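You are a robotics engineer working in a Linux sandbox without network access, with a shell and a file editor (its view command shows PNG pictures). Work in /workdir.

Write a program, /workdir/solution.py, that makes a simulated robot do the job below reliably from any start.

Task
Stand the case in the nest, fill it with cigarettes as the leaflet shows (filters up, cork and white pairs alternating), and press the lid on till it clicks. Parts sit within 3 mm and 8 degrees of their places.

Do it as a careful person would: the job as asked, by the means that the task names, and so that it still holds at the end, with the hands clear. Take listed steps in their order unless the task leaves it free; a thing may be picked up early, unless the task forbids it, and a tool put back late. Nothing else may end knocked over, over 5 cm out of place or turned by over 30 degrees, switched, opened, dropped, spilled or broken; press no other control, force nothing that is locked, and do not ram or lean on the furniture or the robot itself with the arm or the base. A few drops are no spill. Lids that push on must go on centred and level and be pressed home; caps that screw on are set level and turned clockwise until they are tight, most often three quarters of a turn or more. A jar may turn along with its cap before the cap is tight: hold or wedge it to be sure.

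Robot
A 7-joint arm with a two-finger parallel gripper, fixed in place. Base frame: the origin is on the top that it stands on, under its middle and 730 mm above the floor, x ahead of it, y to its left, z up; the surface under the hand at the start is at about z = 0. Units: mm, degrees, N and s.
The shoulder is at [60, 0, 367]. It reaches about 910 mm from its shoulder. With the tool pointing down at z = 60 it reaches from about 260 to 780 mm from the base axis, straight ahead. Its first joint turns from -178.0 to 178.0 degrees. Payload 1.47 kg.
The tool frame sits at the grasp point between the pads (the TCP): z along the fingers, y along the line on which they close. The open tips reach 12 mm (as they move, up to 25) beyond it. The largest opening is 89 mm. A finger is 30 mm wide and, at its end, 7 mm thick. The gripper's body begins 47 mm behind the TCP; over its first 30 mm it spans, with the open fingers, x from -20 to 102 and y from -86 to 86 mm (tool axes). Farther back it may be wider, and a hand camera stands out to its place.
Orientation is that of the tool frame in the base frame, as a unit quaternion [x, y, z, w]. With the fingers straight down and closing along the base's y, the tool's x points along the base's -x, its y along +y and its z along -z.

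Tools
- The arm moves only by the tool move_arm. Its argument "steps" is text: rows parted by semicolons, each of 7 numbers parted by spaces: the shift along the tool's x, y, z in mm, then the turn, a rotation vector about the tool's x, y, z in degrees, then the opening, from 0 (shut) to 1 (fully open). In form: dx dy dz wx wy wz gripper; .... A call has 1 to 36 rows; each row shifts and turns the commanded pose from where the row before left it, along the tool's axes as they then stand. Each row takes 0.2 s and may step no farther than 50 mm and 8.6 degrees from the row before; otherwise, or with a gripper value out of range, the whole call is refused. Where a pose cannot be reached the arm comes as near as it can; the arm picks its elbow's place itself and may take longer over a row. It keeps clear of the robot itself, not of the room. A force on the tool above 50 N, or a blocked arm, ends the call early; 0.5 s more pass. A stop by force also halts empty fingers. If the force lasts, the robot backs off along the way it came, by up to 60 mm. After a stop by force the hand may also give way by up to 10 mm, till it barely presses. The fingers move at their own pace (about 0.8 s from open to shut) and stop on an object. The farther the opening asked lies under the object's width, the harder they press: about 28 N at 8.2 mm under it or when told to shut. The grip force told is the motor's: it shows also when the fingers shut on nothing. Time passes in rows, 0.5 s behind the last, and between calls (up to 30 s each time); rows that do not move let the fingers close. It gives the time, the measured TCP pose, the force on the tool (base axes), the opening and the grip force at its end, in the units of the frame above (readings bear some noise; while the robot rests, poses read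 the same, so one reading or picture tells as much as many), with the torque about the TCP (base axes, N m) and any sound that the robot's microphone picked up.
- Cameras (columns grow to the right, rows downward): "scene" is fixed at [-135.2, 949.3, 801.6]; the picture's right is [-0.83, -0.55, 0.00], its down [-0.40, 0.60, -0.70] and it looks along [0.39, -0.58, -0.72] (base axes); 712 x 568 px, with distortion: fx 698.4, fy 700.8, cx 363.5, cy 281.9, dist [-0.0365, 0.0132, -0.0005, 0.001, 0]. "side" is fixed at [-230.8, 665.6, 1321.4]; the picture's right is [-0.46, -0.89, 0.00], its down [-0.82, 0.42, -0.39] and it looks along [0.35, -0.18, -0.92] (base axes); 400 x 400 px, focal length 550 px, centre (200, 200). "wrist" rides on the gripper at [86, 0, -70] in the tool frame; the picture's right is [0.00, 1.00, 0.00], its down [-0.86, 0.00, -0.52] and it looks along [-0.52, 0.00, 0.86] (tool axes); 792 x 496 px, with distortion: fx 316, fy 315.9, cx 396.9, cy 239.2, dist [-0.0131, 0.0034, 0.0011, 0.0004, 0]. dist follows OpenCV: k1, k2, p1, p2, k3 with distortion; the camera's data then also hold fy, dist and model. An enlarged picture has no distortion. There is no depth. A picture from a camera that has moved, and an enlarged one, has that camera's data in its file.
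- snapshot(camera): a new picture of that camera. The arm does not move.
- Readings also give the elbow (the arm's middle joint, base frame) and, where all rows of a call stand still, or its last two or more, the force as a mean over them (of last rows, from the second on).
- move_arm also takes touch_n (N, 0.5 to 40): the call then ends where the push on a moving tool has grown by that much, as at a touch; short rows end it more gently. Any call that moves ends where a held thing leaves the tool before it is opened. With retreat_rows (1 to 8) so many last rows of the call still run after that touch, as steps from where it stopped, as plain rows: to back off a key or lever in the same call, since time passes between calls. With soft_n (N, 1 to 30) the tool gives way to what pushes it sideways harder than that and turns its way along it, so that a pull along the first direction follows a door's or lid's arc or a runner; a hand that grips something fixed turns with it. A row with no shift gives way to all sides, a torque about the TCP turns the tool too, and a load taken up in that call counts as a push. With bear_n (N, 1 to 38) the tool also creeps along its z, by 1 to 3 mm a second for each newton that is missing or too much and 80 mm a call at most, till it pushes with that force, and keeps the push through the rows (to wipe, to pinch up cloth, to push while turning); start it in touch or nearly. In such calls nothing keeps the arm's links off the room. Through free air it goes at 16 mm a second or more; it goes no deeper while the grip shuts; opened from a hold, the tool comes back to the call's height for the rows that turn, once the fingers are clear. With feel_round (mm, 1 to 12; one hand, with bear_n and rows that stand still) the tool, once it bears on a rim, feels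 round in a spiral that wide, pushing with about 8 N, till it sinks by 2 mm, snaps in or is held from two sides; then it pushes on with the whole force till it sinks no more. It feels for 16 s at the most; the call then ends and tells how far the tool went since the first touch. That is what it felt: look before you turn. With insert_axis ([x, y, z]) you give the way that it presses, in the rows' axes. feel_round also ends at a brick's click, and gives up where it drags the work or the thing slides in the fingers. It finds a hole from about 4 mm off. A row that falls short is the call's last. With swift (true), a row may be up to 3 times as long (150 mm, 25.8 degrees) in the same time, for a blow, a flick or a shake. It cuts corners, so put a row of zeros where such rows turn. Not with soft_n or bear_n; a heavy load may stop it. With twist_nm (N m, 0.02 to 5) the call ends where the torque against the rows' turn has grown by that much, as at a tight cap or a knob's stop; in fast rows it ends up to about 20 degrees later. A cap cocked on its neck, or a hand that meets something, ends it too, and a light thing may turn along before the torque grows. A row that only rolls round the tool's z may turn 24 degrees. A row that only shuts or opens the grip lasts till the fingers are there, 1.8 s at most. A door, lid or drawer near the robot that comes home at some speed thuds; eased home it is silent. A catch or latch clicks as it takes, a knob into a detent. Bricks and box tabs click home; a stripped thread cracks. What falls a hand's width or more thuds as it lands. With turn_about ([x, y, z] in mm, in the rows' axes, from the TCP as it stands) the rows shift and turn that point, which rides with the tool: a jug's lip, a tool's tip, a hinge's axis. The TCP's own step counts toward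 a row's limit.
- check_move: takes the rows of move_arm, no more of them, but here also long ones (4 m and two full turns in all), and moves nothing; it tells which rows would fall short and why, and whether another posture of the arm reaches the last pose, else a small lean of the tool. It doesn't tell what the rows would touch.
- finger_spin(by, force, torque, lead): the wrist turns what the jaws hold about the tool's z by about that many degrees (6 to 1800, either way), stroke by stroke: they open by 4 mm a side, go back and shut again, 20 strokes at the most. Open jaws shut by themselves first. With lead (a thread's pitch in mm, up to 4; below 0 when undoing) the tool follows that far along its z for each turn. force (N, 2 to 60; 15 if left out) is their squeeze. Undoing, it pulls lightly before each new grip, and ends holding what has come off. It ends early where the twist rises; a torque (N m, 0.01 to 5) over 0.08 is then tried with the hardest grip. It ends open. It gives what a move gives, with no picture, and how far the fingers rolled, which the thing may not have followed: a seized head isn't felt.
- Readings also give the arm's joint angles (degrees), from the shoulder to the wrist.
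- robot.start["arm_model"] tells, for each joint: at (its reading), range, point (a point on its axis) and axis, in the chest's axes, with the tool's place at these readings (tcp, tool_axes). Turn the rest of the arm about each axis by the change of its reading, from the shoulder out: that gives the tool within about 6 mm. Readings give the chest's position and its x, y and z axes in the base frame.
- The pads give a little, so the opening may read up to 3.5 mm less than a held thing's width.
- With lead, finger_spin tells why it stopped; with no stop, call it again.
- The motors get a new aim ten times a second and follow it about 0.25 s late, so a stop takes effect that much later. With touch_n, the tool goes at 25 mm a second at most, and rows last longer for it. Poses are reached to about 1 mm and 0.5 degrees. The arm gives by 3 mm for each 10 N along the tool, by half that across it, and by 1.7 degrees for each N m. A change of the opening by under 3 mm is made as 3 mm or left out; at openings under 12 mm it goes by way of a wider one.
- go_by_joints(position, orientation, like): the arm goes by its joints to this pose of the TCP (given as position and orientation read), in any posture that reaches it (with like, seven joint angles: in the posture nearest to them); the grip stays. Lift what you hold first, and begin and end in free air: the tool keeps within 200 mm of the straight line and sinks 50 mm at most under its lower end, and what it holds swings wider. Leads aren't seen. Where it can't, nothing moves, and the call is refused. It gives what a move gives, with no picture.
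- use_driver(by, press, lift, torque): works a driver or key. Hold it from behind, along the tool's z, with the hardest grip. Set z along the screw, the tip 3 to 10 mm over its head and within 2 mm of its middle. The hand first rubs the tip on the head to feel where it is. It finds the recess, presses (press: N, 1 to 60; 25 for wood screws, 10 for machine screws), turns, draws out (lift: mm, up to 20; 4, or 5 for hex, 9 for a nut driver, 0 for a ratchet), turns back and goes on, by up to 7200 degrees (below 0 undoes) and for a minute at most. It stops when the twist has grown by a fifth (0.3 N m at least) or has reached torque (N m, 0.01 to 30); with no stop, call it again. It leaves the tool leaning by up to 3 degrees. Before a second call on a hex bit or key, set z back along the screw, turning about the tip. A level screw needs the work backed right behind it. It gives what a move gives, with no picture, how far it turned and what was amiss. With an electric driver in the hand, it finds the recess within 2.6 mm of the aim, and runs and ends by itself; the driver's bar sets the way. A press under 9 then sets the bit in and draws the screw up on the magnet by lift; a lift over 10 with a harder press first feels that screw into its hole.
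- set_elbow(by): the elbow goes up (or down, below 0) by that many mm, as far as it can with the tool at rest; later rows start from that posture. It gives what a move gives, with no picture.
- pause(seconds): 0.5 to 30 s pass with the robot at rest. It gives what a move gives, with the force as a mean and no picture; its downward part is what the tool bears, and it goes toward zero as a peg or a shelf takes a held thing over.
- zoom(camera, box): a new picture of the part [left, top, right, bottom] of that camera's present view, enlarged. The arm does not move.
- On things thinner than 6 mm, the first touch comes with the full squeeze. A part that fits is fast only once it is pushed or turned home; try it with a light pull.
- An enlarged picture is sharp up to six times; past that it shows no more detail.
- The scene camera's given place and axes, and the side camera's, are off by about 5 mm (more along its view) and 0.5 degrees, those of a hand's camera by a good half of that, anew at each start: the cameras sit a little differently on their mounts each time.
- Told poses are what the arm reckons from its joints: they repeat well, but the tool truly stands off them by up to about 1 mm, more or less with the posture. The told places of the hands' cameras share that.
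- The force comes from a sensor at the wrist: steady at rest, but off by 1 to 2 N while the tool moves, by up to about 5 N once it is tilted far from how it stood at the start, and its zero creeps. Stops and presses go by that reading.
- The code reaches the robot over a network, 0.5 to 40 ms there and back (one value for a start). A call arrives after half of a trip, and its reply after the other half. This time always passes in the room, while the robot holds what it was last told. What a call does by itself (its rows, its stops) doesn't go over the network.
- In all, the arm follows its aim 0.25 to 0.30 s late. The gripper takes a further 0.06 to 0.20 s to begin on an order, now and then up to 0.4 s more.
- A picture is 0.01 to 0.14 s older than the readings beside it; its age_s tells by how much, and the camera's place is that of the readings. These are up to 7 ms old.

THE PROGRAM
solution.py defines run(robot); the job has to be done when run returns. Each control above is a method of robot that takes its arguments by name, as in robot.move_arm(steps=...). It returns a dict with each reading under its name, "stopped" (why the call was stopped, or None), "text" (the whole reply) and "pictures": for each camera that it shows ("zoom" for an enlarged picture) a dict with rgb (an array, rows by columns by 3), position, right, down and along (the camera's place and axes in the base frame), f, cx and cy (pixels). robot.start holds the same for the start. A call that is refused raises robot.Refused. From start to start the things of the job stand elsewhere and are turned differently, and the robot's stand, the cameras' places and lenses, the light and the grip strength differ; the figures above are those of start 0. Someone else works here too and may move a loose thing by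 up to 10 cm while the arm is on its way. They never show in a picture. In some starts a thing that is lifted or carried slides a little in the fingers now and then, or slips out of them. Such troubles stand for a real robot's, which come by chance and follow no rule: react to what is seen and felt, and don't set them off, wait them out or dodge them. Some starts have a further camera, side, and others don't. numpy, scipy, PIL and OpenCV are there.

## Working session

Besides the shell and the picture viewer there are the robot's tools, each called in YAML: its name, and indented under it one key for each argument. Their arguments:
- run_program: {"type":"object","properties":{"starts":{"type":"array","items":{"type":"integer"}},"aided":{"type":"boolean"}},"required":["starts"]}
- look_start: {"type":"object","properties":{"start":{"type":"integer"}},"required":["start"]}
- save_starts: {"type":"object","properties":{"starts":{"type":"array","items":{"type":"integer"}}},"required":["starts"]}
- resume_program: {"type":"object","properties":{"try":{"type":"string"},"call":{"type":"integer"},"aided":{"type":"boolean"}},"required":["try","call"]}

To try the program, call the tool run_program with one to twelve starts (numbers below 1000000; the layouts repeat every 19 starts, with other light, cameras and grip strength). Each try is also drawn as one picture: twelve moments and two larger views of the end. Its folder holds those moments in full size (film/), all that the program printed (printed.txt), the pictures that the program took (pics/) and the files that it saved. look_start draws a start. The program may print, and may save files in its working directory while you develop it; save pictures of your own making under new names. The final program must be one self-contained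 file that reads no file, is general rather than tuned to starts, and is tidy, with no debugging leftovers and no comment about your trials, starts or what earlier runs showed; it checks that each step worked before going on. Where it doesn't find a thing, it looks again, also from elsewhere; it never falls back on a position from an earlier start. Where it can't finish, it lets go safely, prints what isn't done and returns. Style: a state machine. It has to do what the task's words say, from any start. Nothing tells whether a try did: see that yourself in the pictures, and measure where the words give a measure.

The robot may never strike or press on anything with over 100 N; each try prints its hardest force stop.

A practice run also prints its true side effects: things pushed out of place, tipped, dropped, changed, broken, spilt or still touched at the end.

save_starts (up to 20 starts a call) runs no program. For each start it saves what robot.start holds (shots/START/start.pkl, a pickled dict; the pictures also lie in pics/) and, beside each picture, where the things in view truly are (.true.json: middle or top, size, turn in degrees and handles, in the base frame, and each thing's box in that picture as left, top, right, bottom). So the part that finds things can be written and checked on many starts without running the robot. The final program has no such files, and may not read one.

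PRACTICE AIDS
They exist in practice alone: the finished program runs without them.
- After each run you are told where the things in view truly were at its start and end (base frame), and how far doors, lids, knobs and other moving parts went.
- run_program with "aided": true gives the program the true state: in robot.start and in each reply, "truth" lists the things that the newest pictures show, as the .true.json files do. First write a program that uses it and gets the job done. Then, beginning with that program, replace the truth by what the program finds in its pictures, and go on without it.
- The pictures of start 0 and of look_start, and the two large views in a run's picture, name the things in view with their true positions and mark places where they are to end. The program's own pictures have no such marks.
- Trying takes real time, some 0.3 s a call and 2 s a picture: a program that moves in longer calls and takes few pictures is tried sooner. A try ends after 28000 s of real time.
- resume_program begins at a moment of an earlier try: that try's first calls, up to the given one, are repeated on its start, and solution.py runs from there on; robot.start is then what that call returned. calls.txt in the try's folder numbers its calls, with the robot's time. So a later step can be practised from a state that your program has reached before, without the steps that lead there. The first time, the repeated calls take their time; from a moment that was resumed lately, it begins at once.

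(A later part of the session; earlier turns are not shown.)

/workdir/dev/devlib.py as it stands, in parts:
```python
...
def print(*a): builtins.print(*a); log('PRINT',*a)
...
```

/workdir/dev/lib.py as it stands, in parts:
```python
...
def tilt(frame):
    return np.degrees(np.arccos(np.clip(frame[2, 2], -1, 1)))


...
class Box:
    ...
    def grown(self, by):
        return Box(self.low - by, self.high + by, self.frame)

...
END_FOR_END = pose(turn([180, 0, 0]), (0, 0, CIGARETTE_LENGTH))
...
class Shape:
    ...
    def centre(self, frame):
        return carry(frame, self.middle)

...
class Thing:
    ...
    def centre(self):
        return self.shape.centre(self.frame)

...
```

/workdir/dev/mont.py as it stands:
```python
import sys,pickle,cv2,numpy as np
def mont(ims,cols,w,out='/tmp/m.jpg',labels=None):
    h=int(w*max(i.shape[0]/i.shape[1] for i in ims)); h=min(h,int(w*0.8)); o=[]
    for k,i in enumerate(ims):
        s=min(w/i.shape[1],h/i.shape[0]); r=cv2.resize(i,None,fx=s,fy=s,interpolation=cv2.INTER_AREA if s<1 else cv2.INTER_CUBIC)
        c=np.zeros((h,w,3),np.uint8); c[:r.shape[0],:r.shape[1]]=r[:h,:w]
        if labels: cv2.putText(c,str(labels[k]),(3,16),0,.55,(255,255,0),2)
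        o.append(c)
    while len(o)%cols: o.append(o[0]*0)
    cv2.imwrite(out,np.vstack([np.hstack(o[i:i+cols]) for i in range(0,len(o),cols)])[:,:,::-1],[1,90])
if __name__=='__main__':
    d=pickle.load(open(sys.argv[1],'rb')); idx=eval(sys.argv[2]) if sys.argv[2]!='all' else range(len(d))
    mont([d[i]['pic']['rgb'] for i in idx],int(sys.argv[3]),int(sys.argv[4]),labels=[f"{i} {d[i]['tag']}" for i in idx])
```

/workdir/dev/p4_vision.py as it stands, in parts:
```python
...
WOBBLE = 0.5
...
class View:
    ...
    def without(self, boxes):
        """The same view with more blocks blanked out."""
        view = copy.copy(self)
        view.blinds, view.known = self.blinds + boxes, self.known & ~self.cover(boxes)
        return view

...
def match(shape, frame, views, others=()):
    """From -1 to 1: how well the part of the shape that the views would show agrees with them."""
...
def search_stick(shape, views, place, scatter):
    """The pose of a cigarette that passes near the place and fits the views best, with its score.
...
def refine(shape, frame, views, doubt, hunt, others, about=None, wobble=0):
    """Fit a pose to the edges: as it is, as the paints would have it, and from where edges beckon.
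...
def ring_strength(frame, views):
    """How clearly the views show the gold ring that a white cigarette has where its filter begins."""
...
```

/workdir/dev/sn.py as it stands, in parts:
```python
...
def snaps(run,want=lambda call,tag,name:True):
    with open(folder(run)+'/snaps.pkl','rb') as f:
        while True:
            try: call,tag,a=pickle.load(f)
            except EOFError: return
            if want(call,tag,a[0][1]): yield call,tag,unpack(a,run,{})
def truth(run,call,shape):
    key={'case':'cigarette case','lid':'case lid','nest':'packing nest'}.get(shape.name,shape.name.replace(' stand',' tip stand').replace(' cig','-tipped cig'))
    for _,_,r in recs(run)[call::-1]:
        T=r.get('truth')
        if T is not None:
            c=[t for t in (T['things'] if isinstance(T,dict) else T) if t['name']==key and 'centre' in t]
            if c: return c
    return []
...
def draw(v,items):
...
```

```bash
cd /workdir/dev; cat p7_eyes.py
```

```text
# ---------------------------------------------------------------- looking


class Eyes:
    """Takes pictures, and keeps the poses of the things on the bench up to date."""

    def __init__(self, robot, arm, bench, planner):
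        self.robot, self.arm, self.bench, self.planner = robot, arm, bench, planner
        self.cameras = {"wrist": Camera(), "scene": Camera()}
        self.lenses = {name: View(robot.start["pictures"][name], camera) for name, camera in self.cameras.items()}
        self.mount = inverse(arm.tool) @ self.lenses["wrist"].told

    def view(self, name, picture):
        arm = self.arm
        hand = hand_boxes(arm.width) if name == "scene" else finger_boxes(arm.width) + HAND_BODY[:1]
        blinds = [box.at(arm.tool) for box in hand]
        if name == "scene":
            blinds += [Box(ball[:3] - 0.8 * ball[3], ball[:3] + 0.8 * ball[3]) for ball in arm.kinematics.links(arm.joints)]
        return View(picture, self.cameras[name], blinds)

    def past_load(self, view):
        """The view with what the fingers hold blanked out."""
        return view.without([box.grown(1.5) for thing in self.bench.pack(self.bench.held) for box in thing.solids()])

    def wide(self, name="wrist"):
        return self.past_load(self.view(name, self.robot.snapshot(camera=name)["pictures"][name]))

    def close(self, points, margin, name="wrist"):
        """An enlarged view of the points, with margin mm round them."""
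        lens = self.lenses[name]
        eye = self.arm.tool @ self.mount @ lens.camera.offset if name == "wrist" else lens.frame
        pixels = lens.project(points, eye)
        border = margin * lens.focal / np.linalg.norm(points.mean(0) - eye[:3, 3])
        size = lens.size * np.clip(((np.ptp(pixels, axis=0) + 2 * border) / lens.size).max(), 1 / 6, 1)
        corner = np.clip((pixels.min(0) + pixels.max(0) - size) / 2, 0, lens.size - size)
        reply = self.robot.zoom(camera=name, box=[int(value) for value in (*corner, *(corner + size))])
        return self.view(name, reply["pictures"]["zoom"])

    def visit(self, target, distance, count, turns=(-50, 50, 0, -100, 100), pitch=0):
        """Stop at up to count places from which the hand's camera sees the target."""
        held = self.bench.held
        if held:
            distance += carry(held.local, held.shape.corners)[:, 2].max()
        if self.arm.joints[6] < 0:
            turns = [-angle for angle in turns]
        if self.planner.whim:
            turns = turns + self.planner.random.uniform(-40, 40) * np.ones(len(turns))
        stops = 0
        for _ in range(2):
            for tools in self.planner.viewpoints(target, distance, turns, pitch):
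                if stops < count and self.planner.go(tools, spare=22):
                    stops += 1
                    yield
            if stops:
                return
            self.planner.go_home()

    def scan(self, target):
        """Wide views of the table round the target."""
        return [self.wide() for _ in self.visit(np.r_[target[:2], 30], 290, 2, (-45, 45, 0, -90, 90))]

    def study(self, thing, margin):
        """Enlarged views of the place where the thing is thought to be."""
        top = max(other.corners[:, 2].max() for other in self.bench.pack(thing))
        stops = self.visit(thing.centre, max(150, top + 100) - thing.centre[2], 2)
        return [self.past_load(self.close(thing.corners, margin)) for _ in stops]

    def survey(self, azimuth):
        """Wide views of the whole work place, from which the cameras' colours are learnt too."""
        views = []
        for angle in (-35, 0, 35):
            self.planner.go_home(azimuth + angle)
            views.append(self.wide())
        self.cameras["wrist"].table = table_colour(views)
        views.append(self.wide("scene"))
        self.cameras["scene"].table = table_colour(views[-1:])
        return views

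    def calibrate(self):
        """Measure the nest from all sides, and with it how the hand's camera really sits."""
        nest, camera = self.bench.nest, self.cameras["wrist"]
        views = [self.close(nest.corners, 14) for _ in self.visit(nest.centre, 125, 3, (-110, 0, 110, -60, 60))]
        views += [self.close(nest.corners, 14) for _ in self.visit(nest.centre, 110, 2, (-60, 60, 0, -120, 120), pitch=22)]
        if len(views) < 3:
            raise Setback("the nest cannot be seen from enough sides")
        camera.offset = np.eye(4)
        frame = search(NEST, views, [nest.centre[:2]], 6, keep=1)[0][0]
        frame, share = fit_edges(NEST, frame, views, ON_THE_TABLE, 8, camera=camera, wobble=WOBBLE / 2)
        if share < 0.75 or match(NEST, frame, views) < 0.5:
            camera.offset = np.eye(4)
            raise Setback("the nest is not where it was seen")
        nest.frame = frame
        self.calibrate_scene()

    def calibrate_scene(self):
        """Shift the scene camera so that it sees the nest where the hand's camera does."""
        nest, camera = self.bench.nest, self.cameras["scene"]
        view = self.close(nest.corners, 35, "scene")
        seen = search(NEST, [view], [nest.centre[:2]], 9, keep=1)[0][0]
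        camera.offset = inverse(view.told) @ shifted(view.frame, nest.centre - NEST.centre(seen))
        fit_edges(NEST, nest.frame, [view], FIXED, 5, camera=camera)
        camera.doubt = (1, 1, 1, 0.03, 0.03, 0.1)

    def measure_stand(self, stand):
        views = self.scan(stand.centre)
        slots = [thing.local for thing in self.bench.cigarettes if thing.base is stand and thing.sure]
        frame = identify_stand(stand.shape, stand.frame, slots, views) if views else None
        return frame if views and match(stand.shape, frame, views, self.bench.obstacles(stand)) > 0.42 else None

    def measure_block(self, thing):
        """The pose of the nest, the case or the lid. The last two look alike, so a poor fit is tried for the other."""
        bench, shape, views = self.bench, thing.shape, self.study(thing, 28)
        if not views:
            return None
        double = {CASE: bench.lid, LID: bench.case}.get(shape)
        others = bench.obstacles(thing, *[double] * bool(double and not double.sure))
        frame, share = fit = identify(shape, thing.frame, views, others, bench.seats_near(thing))
        worth = merit(shape, fit, views, others)
        if double and not double.sure and share < 0.75:
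            rival = identify(double.shape, frame, views, others)
            if merit(double.shape, rival, views, others) > max(1.9, worth):
                bench.settle(double, rival[0])
                return None
        return shape.nearest_twin(frame, thing.frame) if share > 0.72 or (share > 0.55 and worth > 1.65) else None

    def measure_cigarette(self, thing):
        """The pose of a cigarette that stands in a hole near by, or lies or leans there."""
        bench, shape, views = self.bench, thing.shape, self.study(thing, 45)
        if not views:
            return None
        others, taken = bench.obstacles(thing), [box for other in bench.rivals(thing) for box in other.solids()]
        guesses = [thing.frame] + sorted(bench.seats_near(thing), key=lambda seat: -match(shape, seat, views, others))[:2]
        masked = [view.without([box.grown(2) for box in taken]) for view in views]
        guesses.append(search_stick(shape, masked, thing.centre, 12)[0])
        fits = [identify_stick(shape, guess, views, others) for guess in guesses]
        fits = [fit for fit in fits if fit[1] > 0.62 and merit(shape, fit, views, others) > 1.75 and bench.admits(thing, fit[0])]
        return max(fits, key=lambda fit: merit(shape, fit, views, others))[0] if fits else None

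    def examine(self, thing, guess):
        """Look closely at the place of the guess; True if the thing is there."""
        before, thing.frame = thing.frame, guess
        measure = self.measure_block
        if isinstance(thing.shape, Cigarette) or thing in self.bench.stands:
            measure = self.measure_stand if thing in self.bench.stands else self.measure_cigarette
        frame = measure(thing)
        if frame is None:
            thing.frame = before
        else:
            self.bench.settle(thing, frame)
        return frame is not None

    def locate(self, thing):
        """Measure the thing's pose: where it was last seen, else where its base has gone, else near by, else anywhere."""
        bench, thing.sure = self.bench, False
        if self.examine(thing, thing.frame):
            return
        if thing.base:
            before = thing.frame
            self.locate(thing.base)
            if gap(before, thing.frame)[0] > 5 and self.examine(thing, thing.frame):
                return
        near, middle = thing.centre, bench.nest.centre
        everywhere = [stand.centre for stand in bench.stands] + [middle]
        for targets, area in (([near], (*near[:2], 220)), (everywhere, (*middle[:2], 600))):
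            views = [view for target in targets for view in self.scan(target)] + [self.wide("scene")]
            for guess in bench.suggestions(thing, views, area)[:3]:
                if self.examine(thing, thing.shape.nearest_twin(guess, thing.frame)):
                    return
        raise Setback(f"the {thing.shape.name} is not to be found")

    def update(self, *things):
        """Locate those of the things that are in doubt."""
        for thing in things:
            if not thing.sure:
                self.locate(thing)

    def recognise(self, thing, view, doubt, hunt):
        """Refine the pose of a thing that should be in the view; False if it is not there, None if its place is hidden."""
        views, others = [self.past_load(view)], self.bench.obstacles(thing)
        if len(visible_outline(thing.shape, thing.frame, views[0], others, False, 0)[0]) < 20:
            return None
        frame, share = fit = refine(thing.shape, thing.frame, views, doubt, hunt, others)
        thing.sure = share > 0.7 or (share > 0.45 and merit(thing.shape, fit, views, others) > 1.3)
        if thing.sure:
            thing.frame = frame
        return thing.sure

    def confirm(self, thing, points, doubt, hunt):
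        """Look closely at the points, and refine the pose of the thing; a setback if it is not there."""
        if not self.recognise(thing, self.close(points, 8 + 2 * hunt), doubt, hunt):
            thing.sure = False
            raise Setback(f"the {thing.shape.name} is not where it was seen")

    def align_scene(self, target, view):
        """Shift the scene camera so that its view has the target where it is known to be. Gives the share of good edges."""
        camera, before = view.camera, view.camera.offset
        others = self.bench.obstacles(target)
        share = fit_edges(target.shape, target.frame, [self.past_load(view)], FIXED, 2.5, others, camera=camera)[1]
        if share <= 0.55:
            camera.offset = before
        return share

    def compare(self, target):
        """Measure where the target under the held thing is, if there is one, and how that thing sits in the fingers.

        False if it cannot be made out."""
        thing, others = self.bench.held, self.bench.obstacles()
        points = np.vstack([thing.corners] + ([target.solids()[-1].corners()] if target else []))
        views = [self.close(points, 8)]
        if target:
            seen = self.recognise(target, views[0], IN_THE_NEST if target.base else ON_THE_TABLE, 2.5)
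            scene = self.close(points, 10, "scene")
            share = self.align_scene(target, scene)
            views += [scene] * bool(share > 0.55)
            target.sure = seen or share > (0.42 if seen is None else 0.55)
            if not target.sure:
                raise Setback(f"the {target.shape.name} is not where it was seen")
        for doubt, least in ((IN_THE_FINGERS, 0.45), (FREE, 0.6)):
            frame, share = refine(thing.shape, thing.frame, views, doubt, 5, others, backed(self.arm.tool, -15), WOBBLE / 2)
            if share > least:
                thing.frame = frame
                return True
        return False
```

```bash
cd /workdir/dev; cat p8_job.py z_dev.py
```

```text
# ---------------------------------------------------------------- the job

PATIENCE = 14
PRESS_FORCES = (12, 18, 24, 31, 38)


class Errand:
    """A thing that is to go to a seat: a pose in the target, or in the base frame if there is no target.

    It is lined up at each of the heights over the seat, has to get within enough of the seat,
    and may fall by as much as drop if the fingers have no room to go lower."""

    def __init__(self, thing, target, seat, heights, enough, drop=0, sight=None):
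        self.thing, self.target, self.seat, self.sight = thing, target, seat, sight
        self.heights, self.enough, self.drop = heights, enough, drop
        self.grasp, self.failures = None, 0

    @classmethod
    def aside(cls, thing, goal):
        """The errand of setting a thing down on the table, or a cigarette into a rack."""
        racked = isinstance(thing.shape, Cigarette) and tilt(goal) < 45
        return cls(thing, None, goal, [55], 22) if racked else cls(thing, None, goal, [40], 30)

    def over(self, height):
        return raised(self.target.frame @ self.seat if self.target else self.seat, height)

    def tool_over(self, height):
        return self.over(height) @ inverse(self.thing.local)

    def goals(self):
        return [self.over(self.drop) @ twin for twin in self.thing.shape.twins]

    def adopt(self, goal):
        """Of the seat's twins, settle on the one that goes with this goal."""
        self.seat = self.seat @ inverse(self.over(self.drop)) @ goal


class Job:
    """The state machine. Each state is a method that returns the next state.

    The main line is survey, calibrate, seat_case, fill, cover, press, finish. seat_case, fill and cover check
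    their step; as long as it is not done they go by fetch, deliver and carry_on. A setback leads to recover."""

    def __init__(self, robot):
        self.robot, self.arm, self.bench = robot, Arm(robot), Bench()
        self.planner = Planner(self.arm, self.bench)
        self.eyes = Eyes(robot, self.arm, self.bench, self.planner)
        self.errand, self.calibrated = None, False
        self.progress = self.tries = self.presses = 0

    def run(self):
        state = self.survey
        while state and self.tries < 2 * PATIENCE:
            try:
                state = state()
            except (Setback, self.robot.Refused) as setback:
                print(f"{state.__name__}: {setback}")
                self.tries += 1
                state = self.recover
        self.report()

    def note_progress(self, steps):
        if steps > self.progress:
            self.progress, self.tries, self.planner.whim = steps, 0, 0

    # ---- states

    def survey(self):
        """Find all things roughly."""
        bench, eyes, scene = self.bench, self.eyes, self.eyes.lenses["scene"].frame
        watched = scene[:3, 3] - scene[:3, 2] * scene[2, 3] / scene[2, 2]
        bench.things = []
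        self.arm.opening = FULL_OPENING
        self.arm.slide(UP * max(0, HIGH - self.arm.tool[2, 3]))
        views = eyes.survey(bearing(watched - self.arm.kinematics.shoulder) + 20 * np.sin(2.0 * self.tries))
        stands = find_stands(views, (*watched[:2], 800))
        if not stands:
            raise Setback("the stands are not to be found")
        middle = np.mean([frame[:2, 3] for frame in stands.values()], axis=0)
        leaflet = find_leaflet(views, (*middle, 450))
        if leaflet is None:
            raise Setback("the leaflet is not to be found")
        bench.leaflet = bench.add(LEAFLET, leaflet)
        bench.stands = [bench.add(STANDS[kind], frame) for kind, frame in stands.items()]
        bench.cigarettes = [bench.add(CIGARETTES[stand.shape.kind], stand.frame @ slot, stand)
                            for stand in bench.stands for slot in stand.shape.slots]
        for stand in bench.stands:
            views += eyes.scan(stand.centre)
        found = []
        for shape in (NEST, CASE, LID):
            guesses = bench.suggestions(Thing(shape, None), views, (*middle, 550))
            if not guesses:
                raise Setback(f"the {shape.name} is not to be found")
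            found.append(bench.add(shape, guesses[0]))
        bench.nest, bench.case, bench.lid = found
        bench.ground = Ground(views, bench.obstacles())
        return self.calibrate

    def calibrate(self):
        """Learn how the cameras sit, then measure the things that the hand will come near."""
        bench = self.bench
        self.eyes.calibrate()
        bench.case.sure = bench.lid.sure = False
        for thing in (*bench.stands, bench.lid):
            self.eyes.locate(thing)
        self.calibrated = True
        return self.seat_case

    def seat_case(self):
        bench = self.bench
        self.eyes.update(bench.nest, bench.case)
        if bench.sits(bench.case):
            return self.fill
        self.errand = Errand(bench.case, bench.nest, CASE_SEAT, [58, 33], 10)
        return self.fetch

    def fill(self):
        bench, shoulder = self.bench, self.arm.kinematics.shoulder
        self.eyes.update(*bench.stands, *bench.cigarettes)
        filling = bench.filling()
        self.note_progress(1 + len(filling))
        empty = [cell for cell in CELLS if cell not in filling]
        if not empty:
            return self.cover
        mouths = {cell: carry(bench.case.frame @ cell_seat(*cell), UP * (CASE_HEIGHT - CASE_FLOOR + 1))
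                  for cell in empty if cell[0] == empty[0][0]}
        cell = min(mouths, key=lambda cell: np.linalg.norm(mouths[cell] - shoulder))
        spare = [thing for thing in bench.cigarettes if thing.shape.kind == CELLS[cell] and thing not in filling.values()]
        spare.sort(key=lambda thing: (thing.snags, thing.base in bench.stands, np.linalg.norm(thing.centre - shoulder)))
        self.errand = Errand(spare[0], bench.case, cell_seat(*cell), [114, 76], 54, drop=41, sight=mouths[cell])
        return self.fetch

    def cover(self):
        bench = self.bench
        self.eyes.locate(bench.lid)
        if bench.sits(bench.lid) and (self.arm.clicks or self.presses > 2):
            return self.finish
        if bench.sits(bench.lid, 9.5, 8) and self.presses <= 2:
            return self.press
        self.arm.clicks = self.presses = 0
        self.errand = Errand(bench.lid, bench.case, LID_SEAT, [80, 54], 6)
        return self.fetch

    def press(self):
        """Press on the middle of the lid with the shut fingers, harder and harder till it clicks."""
        arm, lid = self.arm, self.bench.lid
        above = carry(lid.frame, UP * LID_HEIGHT) + UP * (finger_reach(0) + 15)
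        tools = [pose(hand_axes(bearing(lid.frame[:3, 0]) + angle), above) for angle in range(0, 360, 90)]
        arm.open_to(0)
        self.travel(*sorted(tools[::2], key=self.planner.strain), *tools[1::2])
        if arm.slide(-UP * 22, 2.5, touch_n=4):
            raise Setback("the fingers did not meet the lid")
        self.presses += 1
        for force in PRESS_FORCES:
            arm.follow([arm.aim] * 8, bear_n=force)
            if arm.clicks:
                break
        arm.slide(UP * 60)
        arm.open_to(FULL_OPENING)
        return self.cover

    def finish(self):
        """Get the hand well clear."""
        self.arm.slide(UP * max(0, 300 - self.arm.tool[2, 3]))

    def carry_on(self):
        """With empty fingers: go through the steps from the first, unless too many tries have failed."""
        if self.tries > PATIENCE:
            return self.finish
        return self.seat_case if self.calibrated else self.survey

    def fetch(self):
        """Pick up the errand's thing. If no grasp serves for its seat, it is to be set down in a handier way first."""
        errand, thing = self.errand, self.errand.thing
        self.tries += 1
        plan = self.planner.choose(thing, errand.goals(), errand.sight)
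        if plan:
            errand.adopt(plan[1])
        else:
            options = itertools.product((False, True), self.planner.waystations(thing))
            plan = next(filter(None, (self.planner.choose(thing, goals, skew=skew) for skew, goals in options)), None)
            if not plan:
                return self.shove
            errand = self.errand = Errand.aside(thing, plan[1])
        errand.grasp = plan[0]
        self.pick(thing, errand.grasp)
        return self.deliver

    def shove(self):
        """The errand's thing cannot be taken where it lies. If it is a cigarette, push it into the open."""
        arm, thing = self.arm, self.errand.thing
        stroke = isinstance(thing.shape, Cigarette) and thing.base is None and self.planner.stroke(thing)
        if not stroke:
            thing.sure, thing.snags = False, thing.snags + 1
            raise Setback(f"the {thing.shape.name} cannot be taken")
        start, end = stroke
        arm.opening = 0
        self.travel(backed(start, APPROACH / 2))
        arm.follow(line(arm.aim, start, 5) + line(start, end, 5), touch_n=4)
        thing.frame, thing.sure = shifted(thing.frame, (arm.tool - start)[:3, 3] * (1, 1, 0)), False
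        arm.slide(-arm.tool[:3, 2] * APPROACH)
        return self.carry_on

    def deliver(self):
        """Bring the held thing into its seat and let go."""
        bench, errand, thing = self.bench, self.errand, self.errand.thing
        self.lower()
        self.let_go()
        if errand.target is bench.case and isinstance(thing.shape, Cigarette):
            thing.put(errand.over(0), bench.case)
            self.eyes.confirm(thing, np.vstack([thing.corners[1::2], bench.case.solids()[-1].corners()]), IN_A_CELL, 2)
        return self.carry_on

    def recover(self):
        """Get the hand clear and go on from what the setback has left."""
        arm, bench, errand, thing = self.arm, self.bench, self.errand, self.bench.held
        self.planner.whim += 2
        if thing and not arm.holding:
            thing.put(raised(thing.frame, -thing.corners[:, 2].min()))
            bench.held, thing.sure = None, False
        arm.slide(UP * np.clip(280 - arm.tool[2, 3], 0, 60), 15)
        if not bench.held:
            return self.carry_on
        errand.failures += 1
        if errand.target and errand.failures <= 2:
            self.eyes.update(errand.target)
            goal = self.planner.placing(errand.goals(), errand.grasp)
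            if goal is not None and (errand.target is bench.nest or bench.sits(bench.case)):
                errand.adopt(goal)
                return self.deliver
        return self.park

    def park(self):
        """Set the held thing down, to begin with it anew."""
        errand, thing = self.errand, self.errand.thing
        for goals in self.planner.waystations(thing) if errand.failures <= 4 else ():
            goal = self.planner.placing(goals, errand.grasp)
            if goal is not None:
                self.errand = Errand.aside(thing, goal)
                self.errand.grasp, self.errand.failures = errand.grasp, errand.failures
                return self.deliver
        return self.put_down

    def put_down(self):
        """Lower the held thing where it is till it touches, and let go."""
        self.arm.slide(-UP * self.bench.held.corners[:, 2].min(), 4, touch_n=3)
        self.let_go()
        return self.carry_on

    def report(self):
        """Print what is not done."""
        bench, undone = self.bench, []
        if not (self.calibrated and bench.sits(bench.case)):
            undone.append("the case is not in the nest")
        missing = len(CELLS) - (len(bench.filling()) if self.calibrated else 0)
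        if missing:
            undone.append(f"{missing} of the cells have no cigarette of their kind")
        if not (self.calibrated and bench.sits(bench.lid) and self.arm.clicks):
            undone.append("the lid has not clicked home")
        print("Not done: " + "; ".join(undone) if undone else "Done: the case is filled and shut.")

    # ---- handling

    def travel(self, *goals):
        """Go to the first of the goals to which there is a free way."""
        if not self.planner.go(goals):
            self.planner.go_home()
            if not self.planner.go(goals):
                raise Setback("there is no free way")

    def pick(self, thing, grasp):
        arm, bench, shape, rise = self.arm, self.bench, thing.shape, thing.rise
        arm.opening = grasp.opening
        self.travel(backed(thing.frame @ grasp.tool, APPROACH))
        self.eyes.confirm(thing, thing.corners, IN_THE_RACK if thing.base in bench.stands else JUST_SEEN, 4)
        tool = thing.frame @ grasp.tool
        lined_up = backed(tool, APPROACH - 12)
        arm.follow(line(arm.aim, lined_up, 5) + line(lined_up, tool, 5), touch_n=5)
        arrived = gap(arm.tool, tool)[0] < 3.5
        if not (arrived and arm.grip(grasp.width, shape.squeeze)):
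            thing.sure = False
            self.withdraw(grasp)
            raise Setback(f"the fingers {'missed' if arrived else 'met something on their way to'} the {shape.name}")
        across = arm.tool[:3, 1]
        thing.put(shifted(tool, across * (across @ (arm.tool - tool)[:3, 3])) @ inverse(grasp.held), arm)
        bench.held = thing
        if not arm.slide(UP * rise, 15):
            raise Setback(f"the {shape.name} does not come free")

    def lower(self):
        """Line the held thing up over its seat, and lower it till it touches or the fingers have no more room."""
        arm, errand = self.arm, self.errand
        self.travel(errand.tool_over(errand.heights[0]))
        for offset in (0, 1.8, -1.8, 3.2, -3.2):
            for height in errand.heights[-1 if offset else 0:]:
                self.line_up(height)
            boxes, balls = self.bench.obstacles(), sweep_balls(errand.grasp.opening, errand.grasp.width)
            ends = range(-1, errand.drop + 1, 2)
            end = next((end for end in ends if clearance(carry_balls(errand.tool_over(end), balls), boxes) > 4), ends[-1])
            aside = offset * level(bearing(np.cross(arm.tool[:3, 1], UP)))
            start, inside, last = (shifted(errand.tool_over(z), aside) for z in (height, height - 16, end))
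            arm.follow([start] + line(start, inside, 2) + line(inside, last, 5), touch_n=4)
            short = arm.tool[2, 3] - errand.tool_over(0)[2, 3]
            if short < errand.enough:
                return
            if errand.thing is self.bench.lid and short < 16:
                self.feel_way()
                return
            arm.slide(UP * (start[2, 3] - arm.tool[2, 3]), 10)
        raise Setback(f"the {errand.thing.shape.name} does not go in")

    def feel_way(self):
        """The lid rests on the case's collar: feel round till it sinks over it."""
        self.arm.follow([self.arm.aim] * 2, bear_n=9, feel_round=4, insert_axis=(-self.arm.tool[2, :3]).tolist())

    def line_up(self, height):
        """Bring the held thing to that height over its seat, and look till it is seen to be there."""
        arm, errand = self.arm, self.errand
        for _ in range(4):
            expected = errand.tool_over(height)
            free = arm.move(expected, 5, touch_n=3)
            if not free:
                arm.slide(UP * 10)
            if not self.eyes.compare(errand.target) and errand.target:
                raise Setback(f"the {errand.thing.shape.name} cannot be made out in the fingers")
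            if free and gap(expected, errand.tool_over(height))[0] < 3:
                arm.move(errand.tool_over(height))
                return
        raise Setback(f"the {errand.thing.shape.name} cannot be lined up")

    def let_go(self):
        thing, self.bench.held = self.bench.held, None
        thing.put(thing.frame)
        thing.sure = False
        self.withdraw(self.errand.grasp)

    def withdraw(self, grasp):
        self.arm.open_to(grasp.opening)
        self.arm.slide(-self.arm.tool[:3, 2] * APPROACH)


def run(robot):
    Job(robot).run()


# ================= DEV ONLY
import pickle, time, builtins, traceback
np.set_printoptions(linewidth=200,precision=1,suppress=True)
LOG=[]; REC=[]; CTX={}
def log(*a):
    LOG.append(f"[{len(REC)-1}] "+' '.join(str(x) for x in a))
    if not CTX.get('replay'): open('log.txt','a').write(LOG[-1]+'\n')
def keep(n,k,r):
    REC.append(n)
    if 'truth' in r: CTX['truth']=r['truth']
    if not CTX.get('replay'):
        with open('rec.pkl','ab') as f: pickle.dump((n,k,{**r,'pictures':{a:{**p,'rgb':cv2.imencode('.png',p['rgb'])[1]} for a,p in (r.get('pictures') or {}).items()}}),f)
DROPS={'cigarette':(0.5,3)}   # name -> (chance per carry, most)
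def sabotage(k):
    job=CTX.get('job'); held=job and job.arm.holding and job.bench.held
    if not held or set(k)!={'steps'}: return False
    name=held.shape.name.split()[-1]; p,most=DROPS.get(name,(0,0)); rows=k['steps'].split('; ')
    rnd=CTX.setdefault('rnd',np.random.default_rng(int(job.robot.start['pictures']['scene']['rgb'].sum())))
    if len(rows)<4 or CTX.get(name,0)>=most or rnd.random()>p/2: return False
    CTX[name]=CTX.get(name,0)+1; g=float(rows[0].split()[-1]); r=int(rnd.integers(2,len(rows)+1))
    k['steps']='; '.join(rows[:min(r,28)]+[f'0 0 0 0 0 0 {min(1,g+0.2):.3f}']*5+[f'0 0 0 0 0 0 {g:.3f}']*3)
    return True
class Rec:
    def __init__(s,robot): s.r=robot; s.start=robot.start; s.Refused=robot.Refused; keep('start',{},robot.start)
    def __getattr__(s,n):
        def f(**k):
            drop=n=='move_arm' and sabotage(k)
            try:
                r=getattr(s.r,n)(**k)
                if drop: r={**r,'stopped':'DELIBERATE DROP'}
            except s.Refused as e: keep(n,k,{'refused':str(e)}); log('REFUSED',n,e); raise
            keep(n,k,r)
            if r.get('stopped') or r.get('heard'): log('  REPLY',n,(r['stopped'] or '').replace('the force on the tool changed by as much as was asked','touch').split('; the commanded')[0][:160],r.get('position'),'|',r.get('heard'), r.get('contact_force'),r.get('width'))
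            return r
        return f
def truth_err(shape,frame):
    T=CTX.get('truth')
    if T is None: return ''
    T=T['things'] if isinstance(T,dict) else T
    key={'case':'cigarette case','lid':'case lid','nest':'packing nest'}.get(shape.name,shape.name.replace(' stand',' tip stand').replace(' cig','-tipped cig'))
    c=[t for t in T if t['name']==key and 'centre' in t]
    if not c: return ''
    t=min(c,key=lambda t:np.linalg.norm(shape.centre(frame)-t['centre']))
    return f"err {shape.centre(frame)-t['centre']} tilt {t['tilt']}"
def spy(cls,name,after):
    old=getattr(cls,name)
    def f(self,*a,**k):
        t0=time.process_time(); r=old(self,*a,**k); after(self,r,time.process_time()-t0,*a,**k); return r
    f.__name__=name; setattr(cls,name,f)
def desc(tag,shape,prior,fit,views,others):
    f,q=fit
    log(tag,shape.name,shape.centre(f),f'tilt {tilt(f):.1f} moved',shape.centre(f)-shape.centre(prior),f'{gap(shape.nearest_twin(f,prior),prior)[1]:.1f}deg q{q:.2f} m{match(shape,f,views,others):.2f}',truth_err(shape,f))
def pack(x):
    if isinstance(x,View): return ('view',x.index,x.name,x.camera.offset.copy(),x.camera.table,pack(x.blinds))
    if isinstance(x,Box): return ('box',x.low,x.high,x.frame)
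    if isinstance(x,Shape): return ('shape',x.name)
    if isinstance(x,list): return [pack(y) for y in x]
    return x
def snap(tag,*a):
    if CTX.get('replay') and not CTX.get('snapto'): return
    with open(CTX.get('snapto','snaps.pkl'),'ab') as f: pickle.dump((len(REC)-1,tag.strip(),[pack(x) for x in a]),f)
_view=Eyes.view
def view(s,name,picture):
    v=_view(s,name,picture); v.index,v.name=len(REC)-1,name; return v
Eyes.view=view
_sug=Bench.suggestions
def suggestions(s,thing,views,area):
    r=_sug(s,thing,views,area); snap('suggest',thing.shape,views,area,[b for o in s.rivals(thing) for b in o.solids()],s.screens(),r); return r
Bench.suggestions=suggestions
_refine=refine
def refine(shape,frame,views,doubt,hunt,others,about=None,wobble=0):
    r=_refine(shape,frame,views,doubt,hunt,others,about,wobble)
    tag={IN_THE_FINGERS:f'  held({len(views)})',IN_A_CELL:'incell',IN_THE_RACK:'racked',IN_THE_NEST:'  target',ON_THE_TABLE:'  target',JUST_SEEN:'confirm',FREE:'  heldfree'}.get(doubt)
    if tag: desc(tag,shape,frame,r,views,others); snap(tag,shape,frame,views,doubt,hunt,others,about,r)
    return r
_ident=identify
def identify(shape,guess,views,others,seats=()):
    r=_ident(shape,guess,views,others,seats); desc('identify',shape,guess,r,views,others); snap('identify',shape,guess,views,others,r); return r
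_ids=identify_stick
def identify_stick(shape,guess,views,others):
    r=_ids(shape,guess,views,others); desc('idstick',shape,guess,r,views,others); snap('idstick',shape,guess,views,others,r); return r
_idst=identify_stand
def identify_stand(shape,guess,slots,views):
    r=_idst(shape,guess,slots,views); desc('idstand',shape,guess,(r,0),views,()); return r
_fit=fit_edges
def fit_edges(shape,frame,views,doubt,hunt,others=(),about=None,camera=None,wobble=0):
    r=_fit(shape,frame,views,doubt,hunt,others,about,camera,wobble)
    if camera and len(views)==1: log('  scene',shape.name,f'q{r[1]:.2f}')
    if camera and len(views)>2: desc('calib',shape,frame,r,views,others); snap('calib',shape,frame,views,r); log('  cam',camera.offset[:3,3],np.round(turn_vector(camera.offset[:3,:3])*10))
    return r
def _ch(s,r,t,thing,goals,sight=None,skew=False):
    if not r: return log('choose',thing.shape.name,len(goals),'NONE',f'{t:.1f}s')
    a,b=thing.frame@r[0].tool,r[1]@r[0].held
    log('choose',thing.shape.name,len(goals),f'w{r[0].width:.0f}/{r[0].opening:.0f} skew {gap(r[0].tool,r[0].held)[1]:.0f} lean {180-tilt(a):.0f}/{180-tilt(b):.0f} head {bearing(a[:3,0]):.0f}/{bearing(b[:3,0]):.0f} to',r[1][:3,3],f'{t:.1f}s')
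spy(Planner,'choose',_ch)
spy(Bench,'suggestions',lambda s,r,t,thing,v,a:log('suggest',thing.shape.name,*[thing.shape.centre(f).round() for f in r[:4]],f'{t:.1f}s',truth_err(thing.shape,r[0]) if r else ''))
spy(Planner,'stroke',lambda s,r,t,thing:log('stroke',r and (r[0][:3,3],r[1][:3,3],round(180-tilt(r[0]))),f'{t:.1f}s'))
spy(Arm,'untwist',lambda s,r,t,*a:log('untwist',s.joints))
spy(Job,'feel_way',lambda s,r,t:log('felt',s.arm.tool[2,3]-s.errand.tool_over(0)[2,3]))
spy(Arm,'grip',lambda s,r,t,*a:log('grip',r,s.width))
spy(Job,'lower',lambda s,r,t,*a,**k:log('lowered',s.bench.held.shape.name,s.bench.held.frame[:3,3],s.arm.force))
def print(*a): builtins.print(*a); log('PRINT',*a)
def run(robot):
    t0=time.process_time()
    try: CTX['job']=job=Job(Rec(robot)); job.run()
    except Exception: log(traceback.format_exc()); builtins.print(traceback.format_exc()[-600:])
    finally:
        import resource
        builtins.print(f'calls {len(REC)} cpu {time.process_time()-t0:.0f} mem {resource.getrusage(0).ru_maxrss//1000}')
```

```bash
cd /workdir/dev; cat ed.py st.py chk.py; ls /workdir; ls /workdir/tries | tail -5
```

```text
def sub(f,a,b):
    s=open(f).read(); assert a in s,(f,a); open(f,'w').write(s.replace(a,b))
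def cut(f,a,b,new):
    s=open(f).read(); i=s.index(a); j=s.index(b,i) if b else len(s); open(f,'w').write(s[:i]+new+s[j:])
"""short status of runs: python st.py 021"""
import sys,glob,re
for d in sorted(glob.glob(f'/workdir/runs/{sys.argv[1]}*'),key=lambda d:int(d.split('start')[-1].split('_')[0])):
    try: L=open(d+'/log.txt').read().split('\n')
    except Exception: print(d,'no log'); continue
    print('==',d.split('/')[-1])
    for l in L:
        if any(w in l for w in ('PRINT','Traceback','Error','REFUSED','DELIB','left the','thud','NONE')): print('  ',l[:150])
"""end state from the recorded truth of aided runs: python chk.py 022"""
import sys,glob,numpy as np
from rp import records
for d in sorted(glob.glob(f'/workdir/runs/{sys.argv[1]}*'),key=lambda d:int(d.split('start')[-1].split('_')[0])):
    run=d.split('/')[-1]; R=records(run,decode=False); T=[]
    for _,_,r in R:
        t=r.get('truth')
        if t is not None: T.append([x for x in (t['things'] if isinstance(t,dict) else t) if 'centre' in x])
    if not T: continue
    first,last={},{}
    for t in T:
        for x in t: first.setdefault(x['name'],x); last[x['name']]=x
    c=last['cigarette case']; a=np.radians(c['yaw']); cells={}
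    for t in T:
        cs=[x for x in t if x['name']=='cigarette case']
        if not cs: continue
        for x in t:
            if 'tipped' in x['name']:
                p=np.array(x['centre'])-cs[0]['centre']; u,v=p[0]*np.cos(a)+p[1]*np.sin(a),-p[0]*np.sin(a)+p[1]*np.cos(a)
                if abs(u)<32 and abs(v)<13 and abs(p[2]-18)<3: cells[round(u/12.6),int(np.sign(v))]=x['name'][0]+('!' if x['tilt']>20 else '')
    moved={n:round(float(np.linalg.norm(np.subtract(first[n]['centre'],last[n]['centre'])))) for n in first if 'tipped' not in n and n not in('cigarette case','case lid')}
    print(run,''.join(cells.get((i,j),'-') for j in(-1,1) for i in range(-2,3)),'lid',last['case lid']['centre'][2],last['case lid']['tilt'],{k:v for k,v in moved.items() if v>2})
dev
pics
runs
shots
solution.py
start0ls: cannot access '/workdir/tries': No such file or directory
```

```bash
cd /workdir/dev; cat t_stick.py sn.py rp.py | head -120
```

```text
import sys,glob,time,pickle,os
from sn import *
import lib
def ident(shape,guess,views,others,doubt):
    return refine(shape, guess, views, doubt, 3, others, wobble=WOBBLE)
for d in sorted(glob.glob('/workdir/runs/02[0-2]_*')):
    run=d.split('/')[-1]; seen=set()
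    if 'idstick' not in open(d+'/log.txt').read(): continue
    for call,tag,a in snaps(run,lambda c,t,n:t=='idstick' and c not in seen and not seen.add(c)):
        shape,guess,views,others,r=a
        T=[t for t in truth(run,call,shape) if t['tilt']>20 and np.linalg.norm(shape.centre(guess)-t['centre'])<40]
        if not T or (key:=tuple(T[0]['centre'])) in seen: continue
        seen.add(key); c=np.array(T[0]['centre']); vs=[v.without([b.grown(2) for b in others if abs(b.half[0]-3.5)<.1]) for v in views]
        f,s=search_stick(shape,vs,shape.centre(guess),12)
        out=[f'{s:.0f}: {np.linalg.norm(shape.centre(f)-c):.0f}/{tilt(f)-T[0]["tilt"]:.0f}']
        for doubt in ((3,3,2,2,2,2),(4,4,4,6,6,6)):
            g,q=ident(shape,f,views,others,doubt); out.append(f'{np.linalg.norm(shape.centre(g)-c):.1f}/{tilt(g)-T[0]["tilt"]:.0f} q{q:.2f} m{match(shape,g,views,others):.2f}')
        base=np.linalg.norm(views[0].frame[:3,3]-views[-1].frame[:3,3])
        print(run,call,c,T[0]['tilt'],len(views),f'b{base:.0f}',out,flush=True)
"""load saved fits: snaps(run) -> list of (call, tag, args), truth(run,call)"""
import pickle,functools,cv2,numpy as np
from rp import folder,records
import lib
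from lib import *
np.set_printoptions(linewidth=200,precision=1,suppress=True)
SH={s.name:s for s in (CASE,LID,NEST,*STANDS.values(),*CIGARETTES.values())}
@functools.lru_cache(2)
def recs(run): return records(run,decode=False)
def unpack(x,run,cams):
    if isinstance(x,list): return [unpack(y,run,cams) for y in x]
    if isinstance(x,tuple) and x and isinstance(x[0],str):
        if x[0]=='box': return Box(*x[1:])
        if x[0]=='shape': return SH[x[1]]
        p=dict(list(recs(run)[x[1]][2]['pictures'].values())[0]); p['rgb']=cv2.imdecode(p['rgb'],1)
        c=cams.setdefault(x[2],Camera()); c.offset,c.table=x[3],x[4]
        v=View(p,c,unpack(x[5],run,cams)); v.index,v.name=x[1],x[2]; return v
    return x
def snaps(run,want=lambda call,tag,name:True):
    with open(folder(run)+'/snaps.pkl','rb') as f:
        while True:
            try: call,tag,a=pickle.load(f)
            except EOFError: return
            if want(call,tag,a[0][1]): yield call,tag,unpack(a,run,{})
def truth(run,call,shape):
    key={'case':'cigarette case','lid':'case lid','nest':'packing nest'}.get(shape.name,shape.name.replace(' stand',' tip stand').replace(' cig','-tipped cig'))
    for _,_,r in recs(run)[call::-1]:
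        T=r.get('truth')
        if T is not None:
            c=[t for t in (T['things'] if isinstance(T,dict) else T) if t['name']==key and 'centre' in t]
            if c: return c
    return []
def err(run,call,shape,f):
    c=truth(run,call,shape)
    if not c: return np.full(3,np.nan),np.nan
    t=min(c,key=lambda t:np.linalg.norm(shape.centre(f)-t['centre'])); return shape.centre(f)-t['centre'],t['tilt']
def draw(v,items):
    im=v.rgb.copy(); im[~v.known]=im[~v.known]//2+np.uint8([40,0,40])
    for sh,fr in items:
        own,_=sh.outline(carry(inverse(fr),v.frame[:3,3]),False); P=carry(fr,own); ok=np.ones(len(P),bool)
        for b in sh.solids(fr): ok&=~b.hides(v.frame[:3,3],P,.8)
        for p in v.project(P[ok]):
            if abs(p).max()<3000: cv2.circle(im,tuple(int(c*16) for c in p),24,(255,0,0),-1,16,4)
    return im
"""replay a recorded try offline: python rp.py RUN [upto]"""
import sys,glob,pickle,cv2,numpy as np
def folder(n): return sorted(glob.glob(f'/workdir/runs/{n}*'))[-1]
def records(n,upto=10**6,decode=True):
    R=[]
    with open(folder(n)+'/rec.pkl','rb') as f:
        while len(R)<=upto:
            try: r=pickle.load(f)
            except EOFError: break
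            R+=r if isinstance(r,list) else [r]
    for _,_,r in R:
        if decode:
            for p in r['pictures'].values(): p['rgb']=cv2.imdecode(p['rgb'],1)
    return R
class End(BaseException): pass
class Fake:
    Refused=RuntimeError
    def __init__(s,R,upto): s.R=R; s.k=0; s.start=R[0][2]; s.upto=upto
    def __getattr__(s,n):
        def f(**k):
            if s.k+1>=min(len(s.R),s.upto+1): raise End
            s.k+=1
            if s.R[s.k][0]!=n: print('DIVERGED at',s.k,n,s.R[s.k][0]); raise End
            if 'refused' in s.R[s.k][2]: raise s.Refused(s.R[s.k][2]['refused'])
            return s.R[s.k][2]
        return f
def replay(n,upto=10**6):
    import devlib
    devlib.CTX['replay']=1; devlib.REC.clear(); devlib.LOG.clear()
    try: devlib.run(Fake(records(n,upto),upto))
    except End: pass
    return devlib.CTX['job']
if __name__=='__main__':
    from mont import mont
    R=records(sys.argv[1]); idx=eval(sys.argv[2]); idx=[i for i in idx if i<len(R) and R[i][2]['pictures']]
    mont([list(R[i][2]['pictures'].values())[0]['rgb'] for i in idx],int(sys.argv[3]),int(sys.argv[4]),labels=idx)
```

```bash
cd /workdir/dev; cat > t_e4e.py <<'E'
from sn import *
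from mont import mont
run='022_start60'
for call,tag,a in snaps(run,lambda c,t,n:t=='idstick' and c==233):
    shape,guess,views,others,r=a
    print(shape.name,[ (t['centre'],t['tilt']) for t in truth(run,call,shape) if t['tilt']>20])
    vs=[v.without([b.grown(2) for b in others if abs(b.half[0]-3.5)<.1]) for v in views]
    f,s=search_stick(shape,vs,shape.centre(guess),12)
    ims=[]
    for g0 in (f,f@END_FOR_END):
        g,q=refine(shape,g0,views,(4,4,4,6,6,6),3,others,wobble=WOBBLE)
        print(shape.centre(g),tilt(g),q,match(shape,g,views,others),ring_strength(g,views))
        ims+=[draw(v,[(shape,g)]) for v in views]
    mont(ims,2,600)
    break
E
python t_e4e.py
```

```text
white cigarette [([227.0, 421.0, 60.0], 27)]
[226.8 421.4  61.4] 152.98838774046 0.76307847384284 0.8377403763051217 0.010000009
[226.8 421.3  61.5] 27.173534290100473 0.8499159862262555 0.8468137237371183 0.815
```

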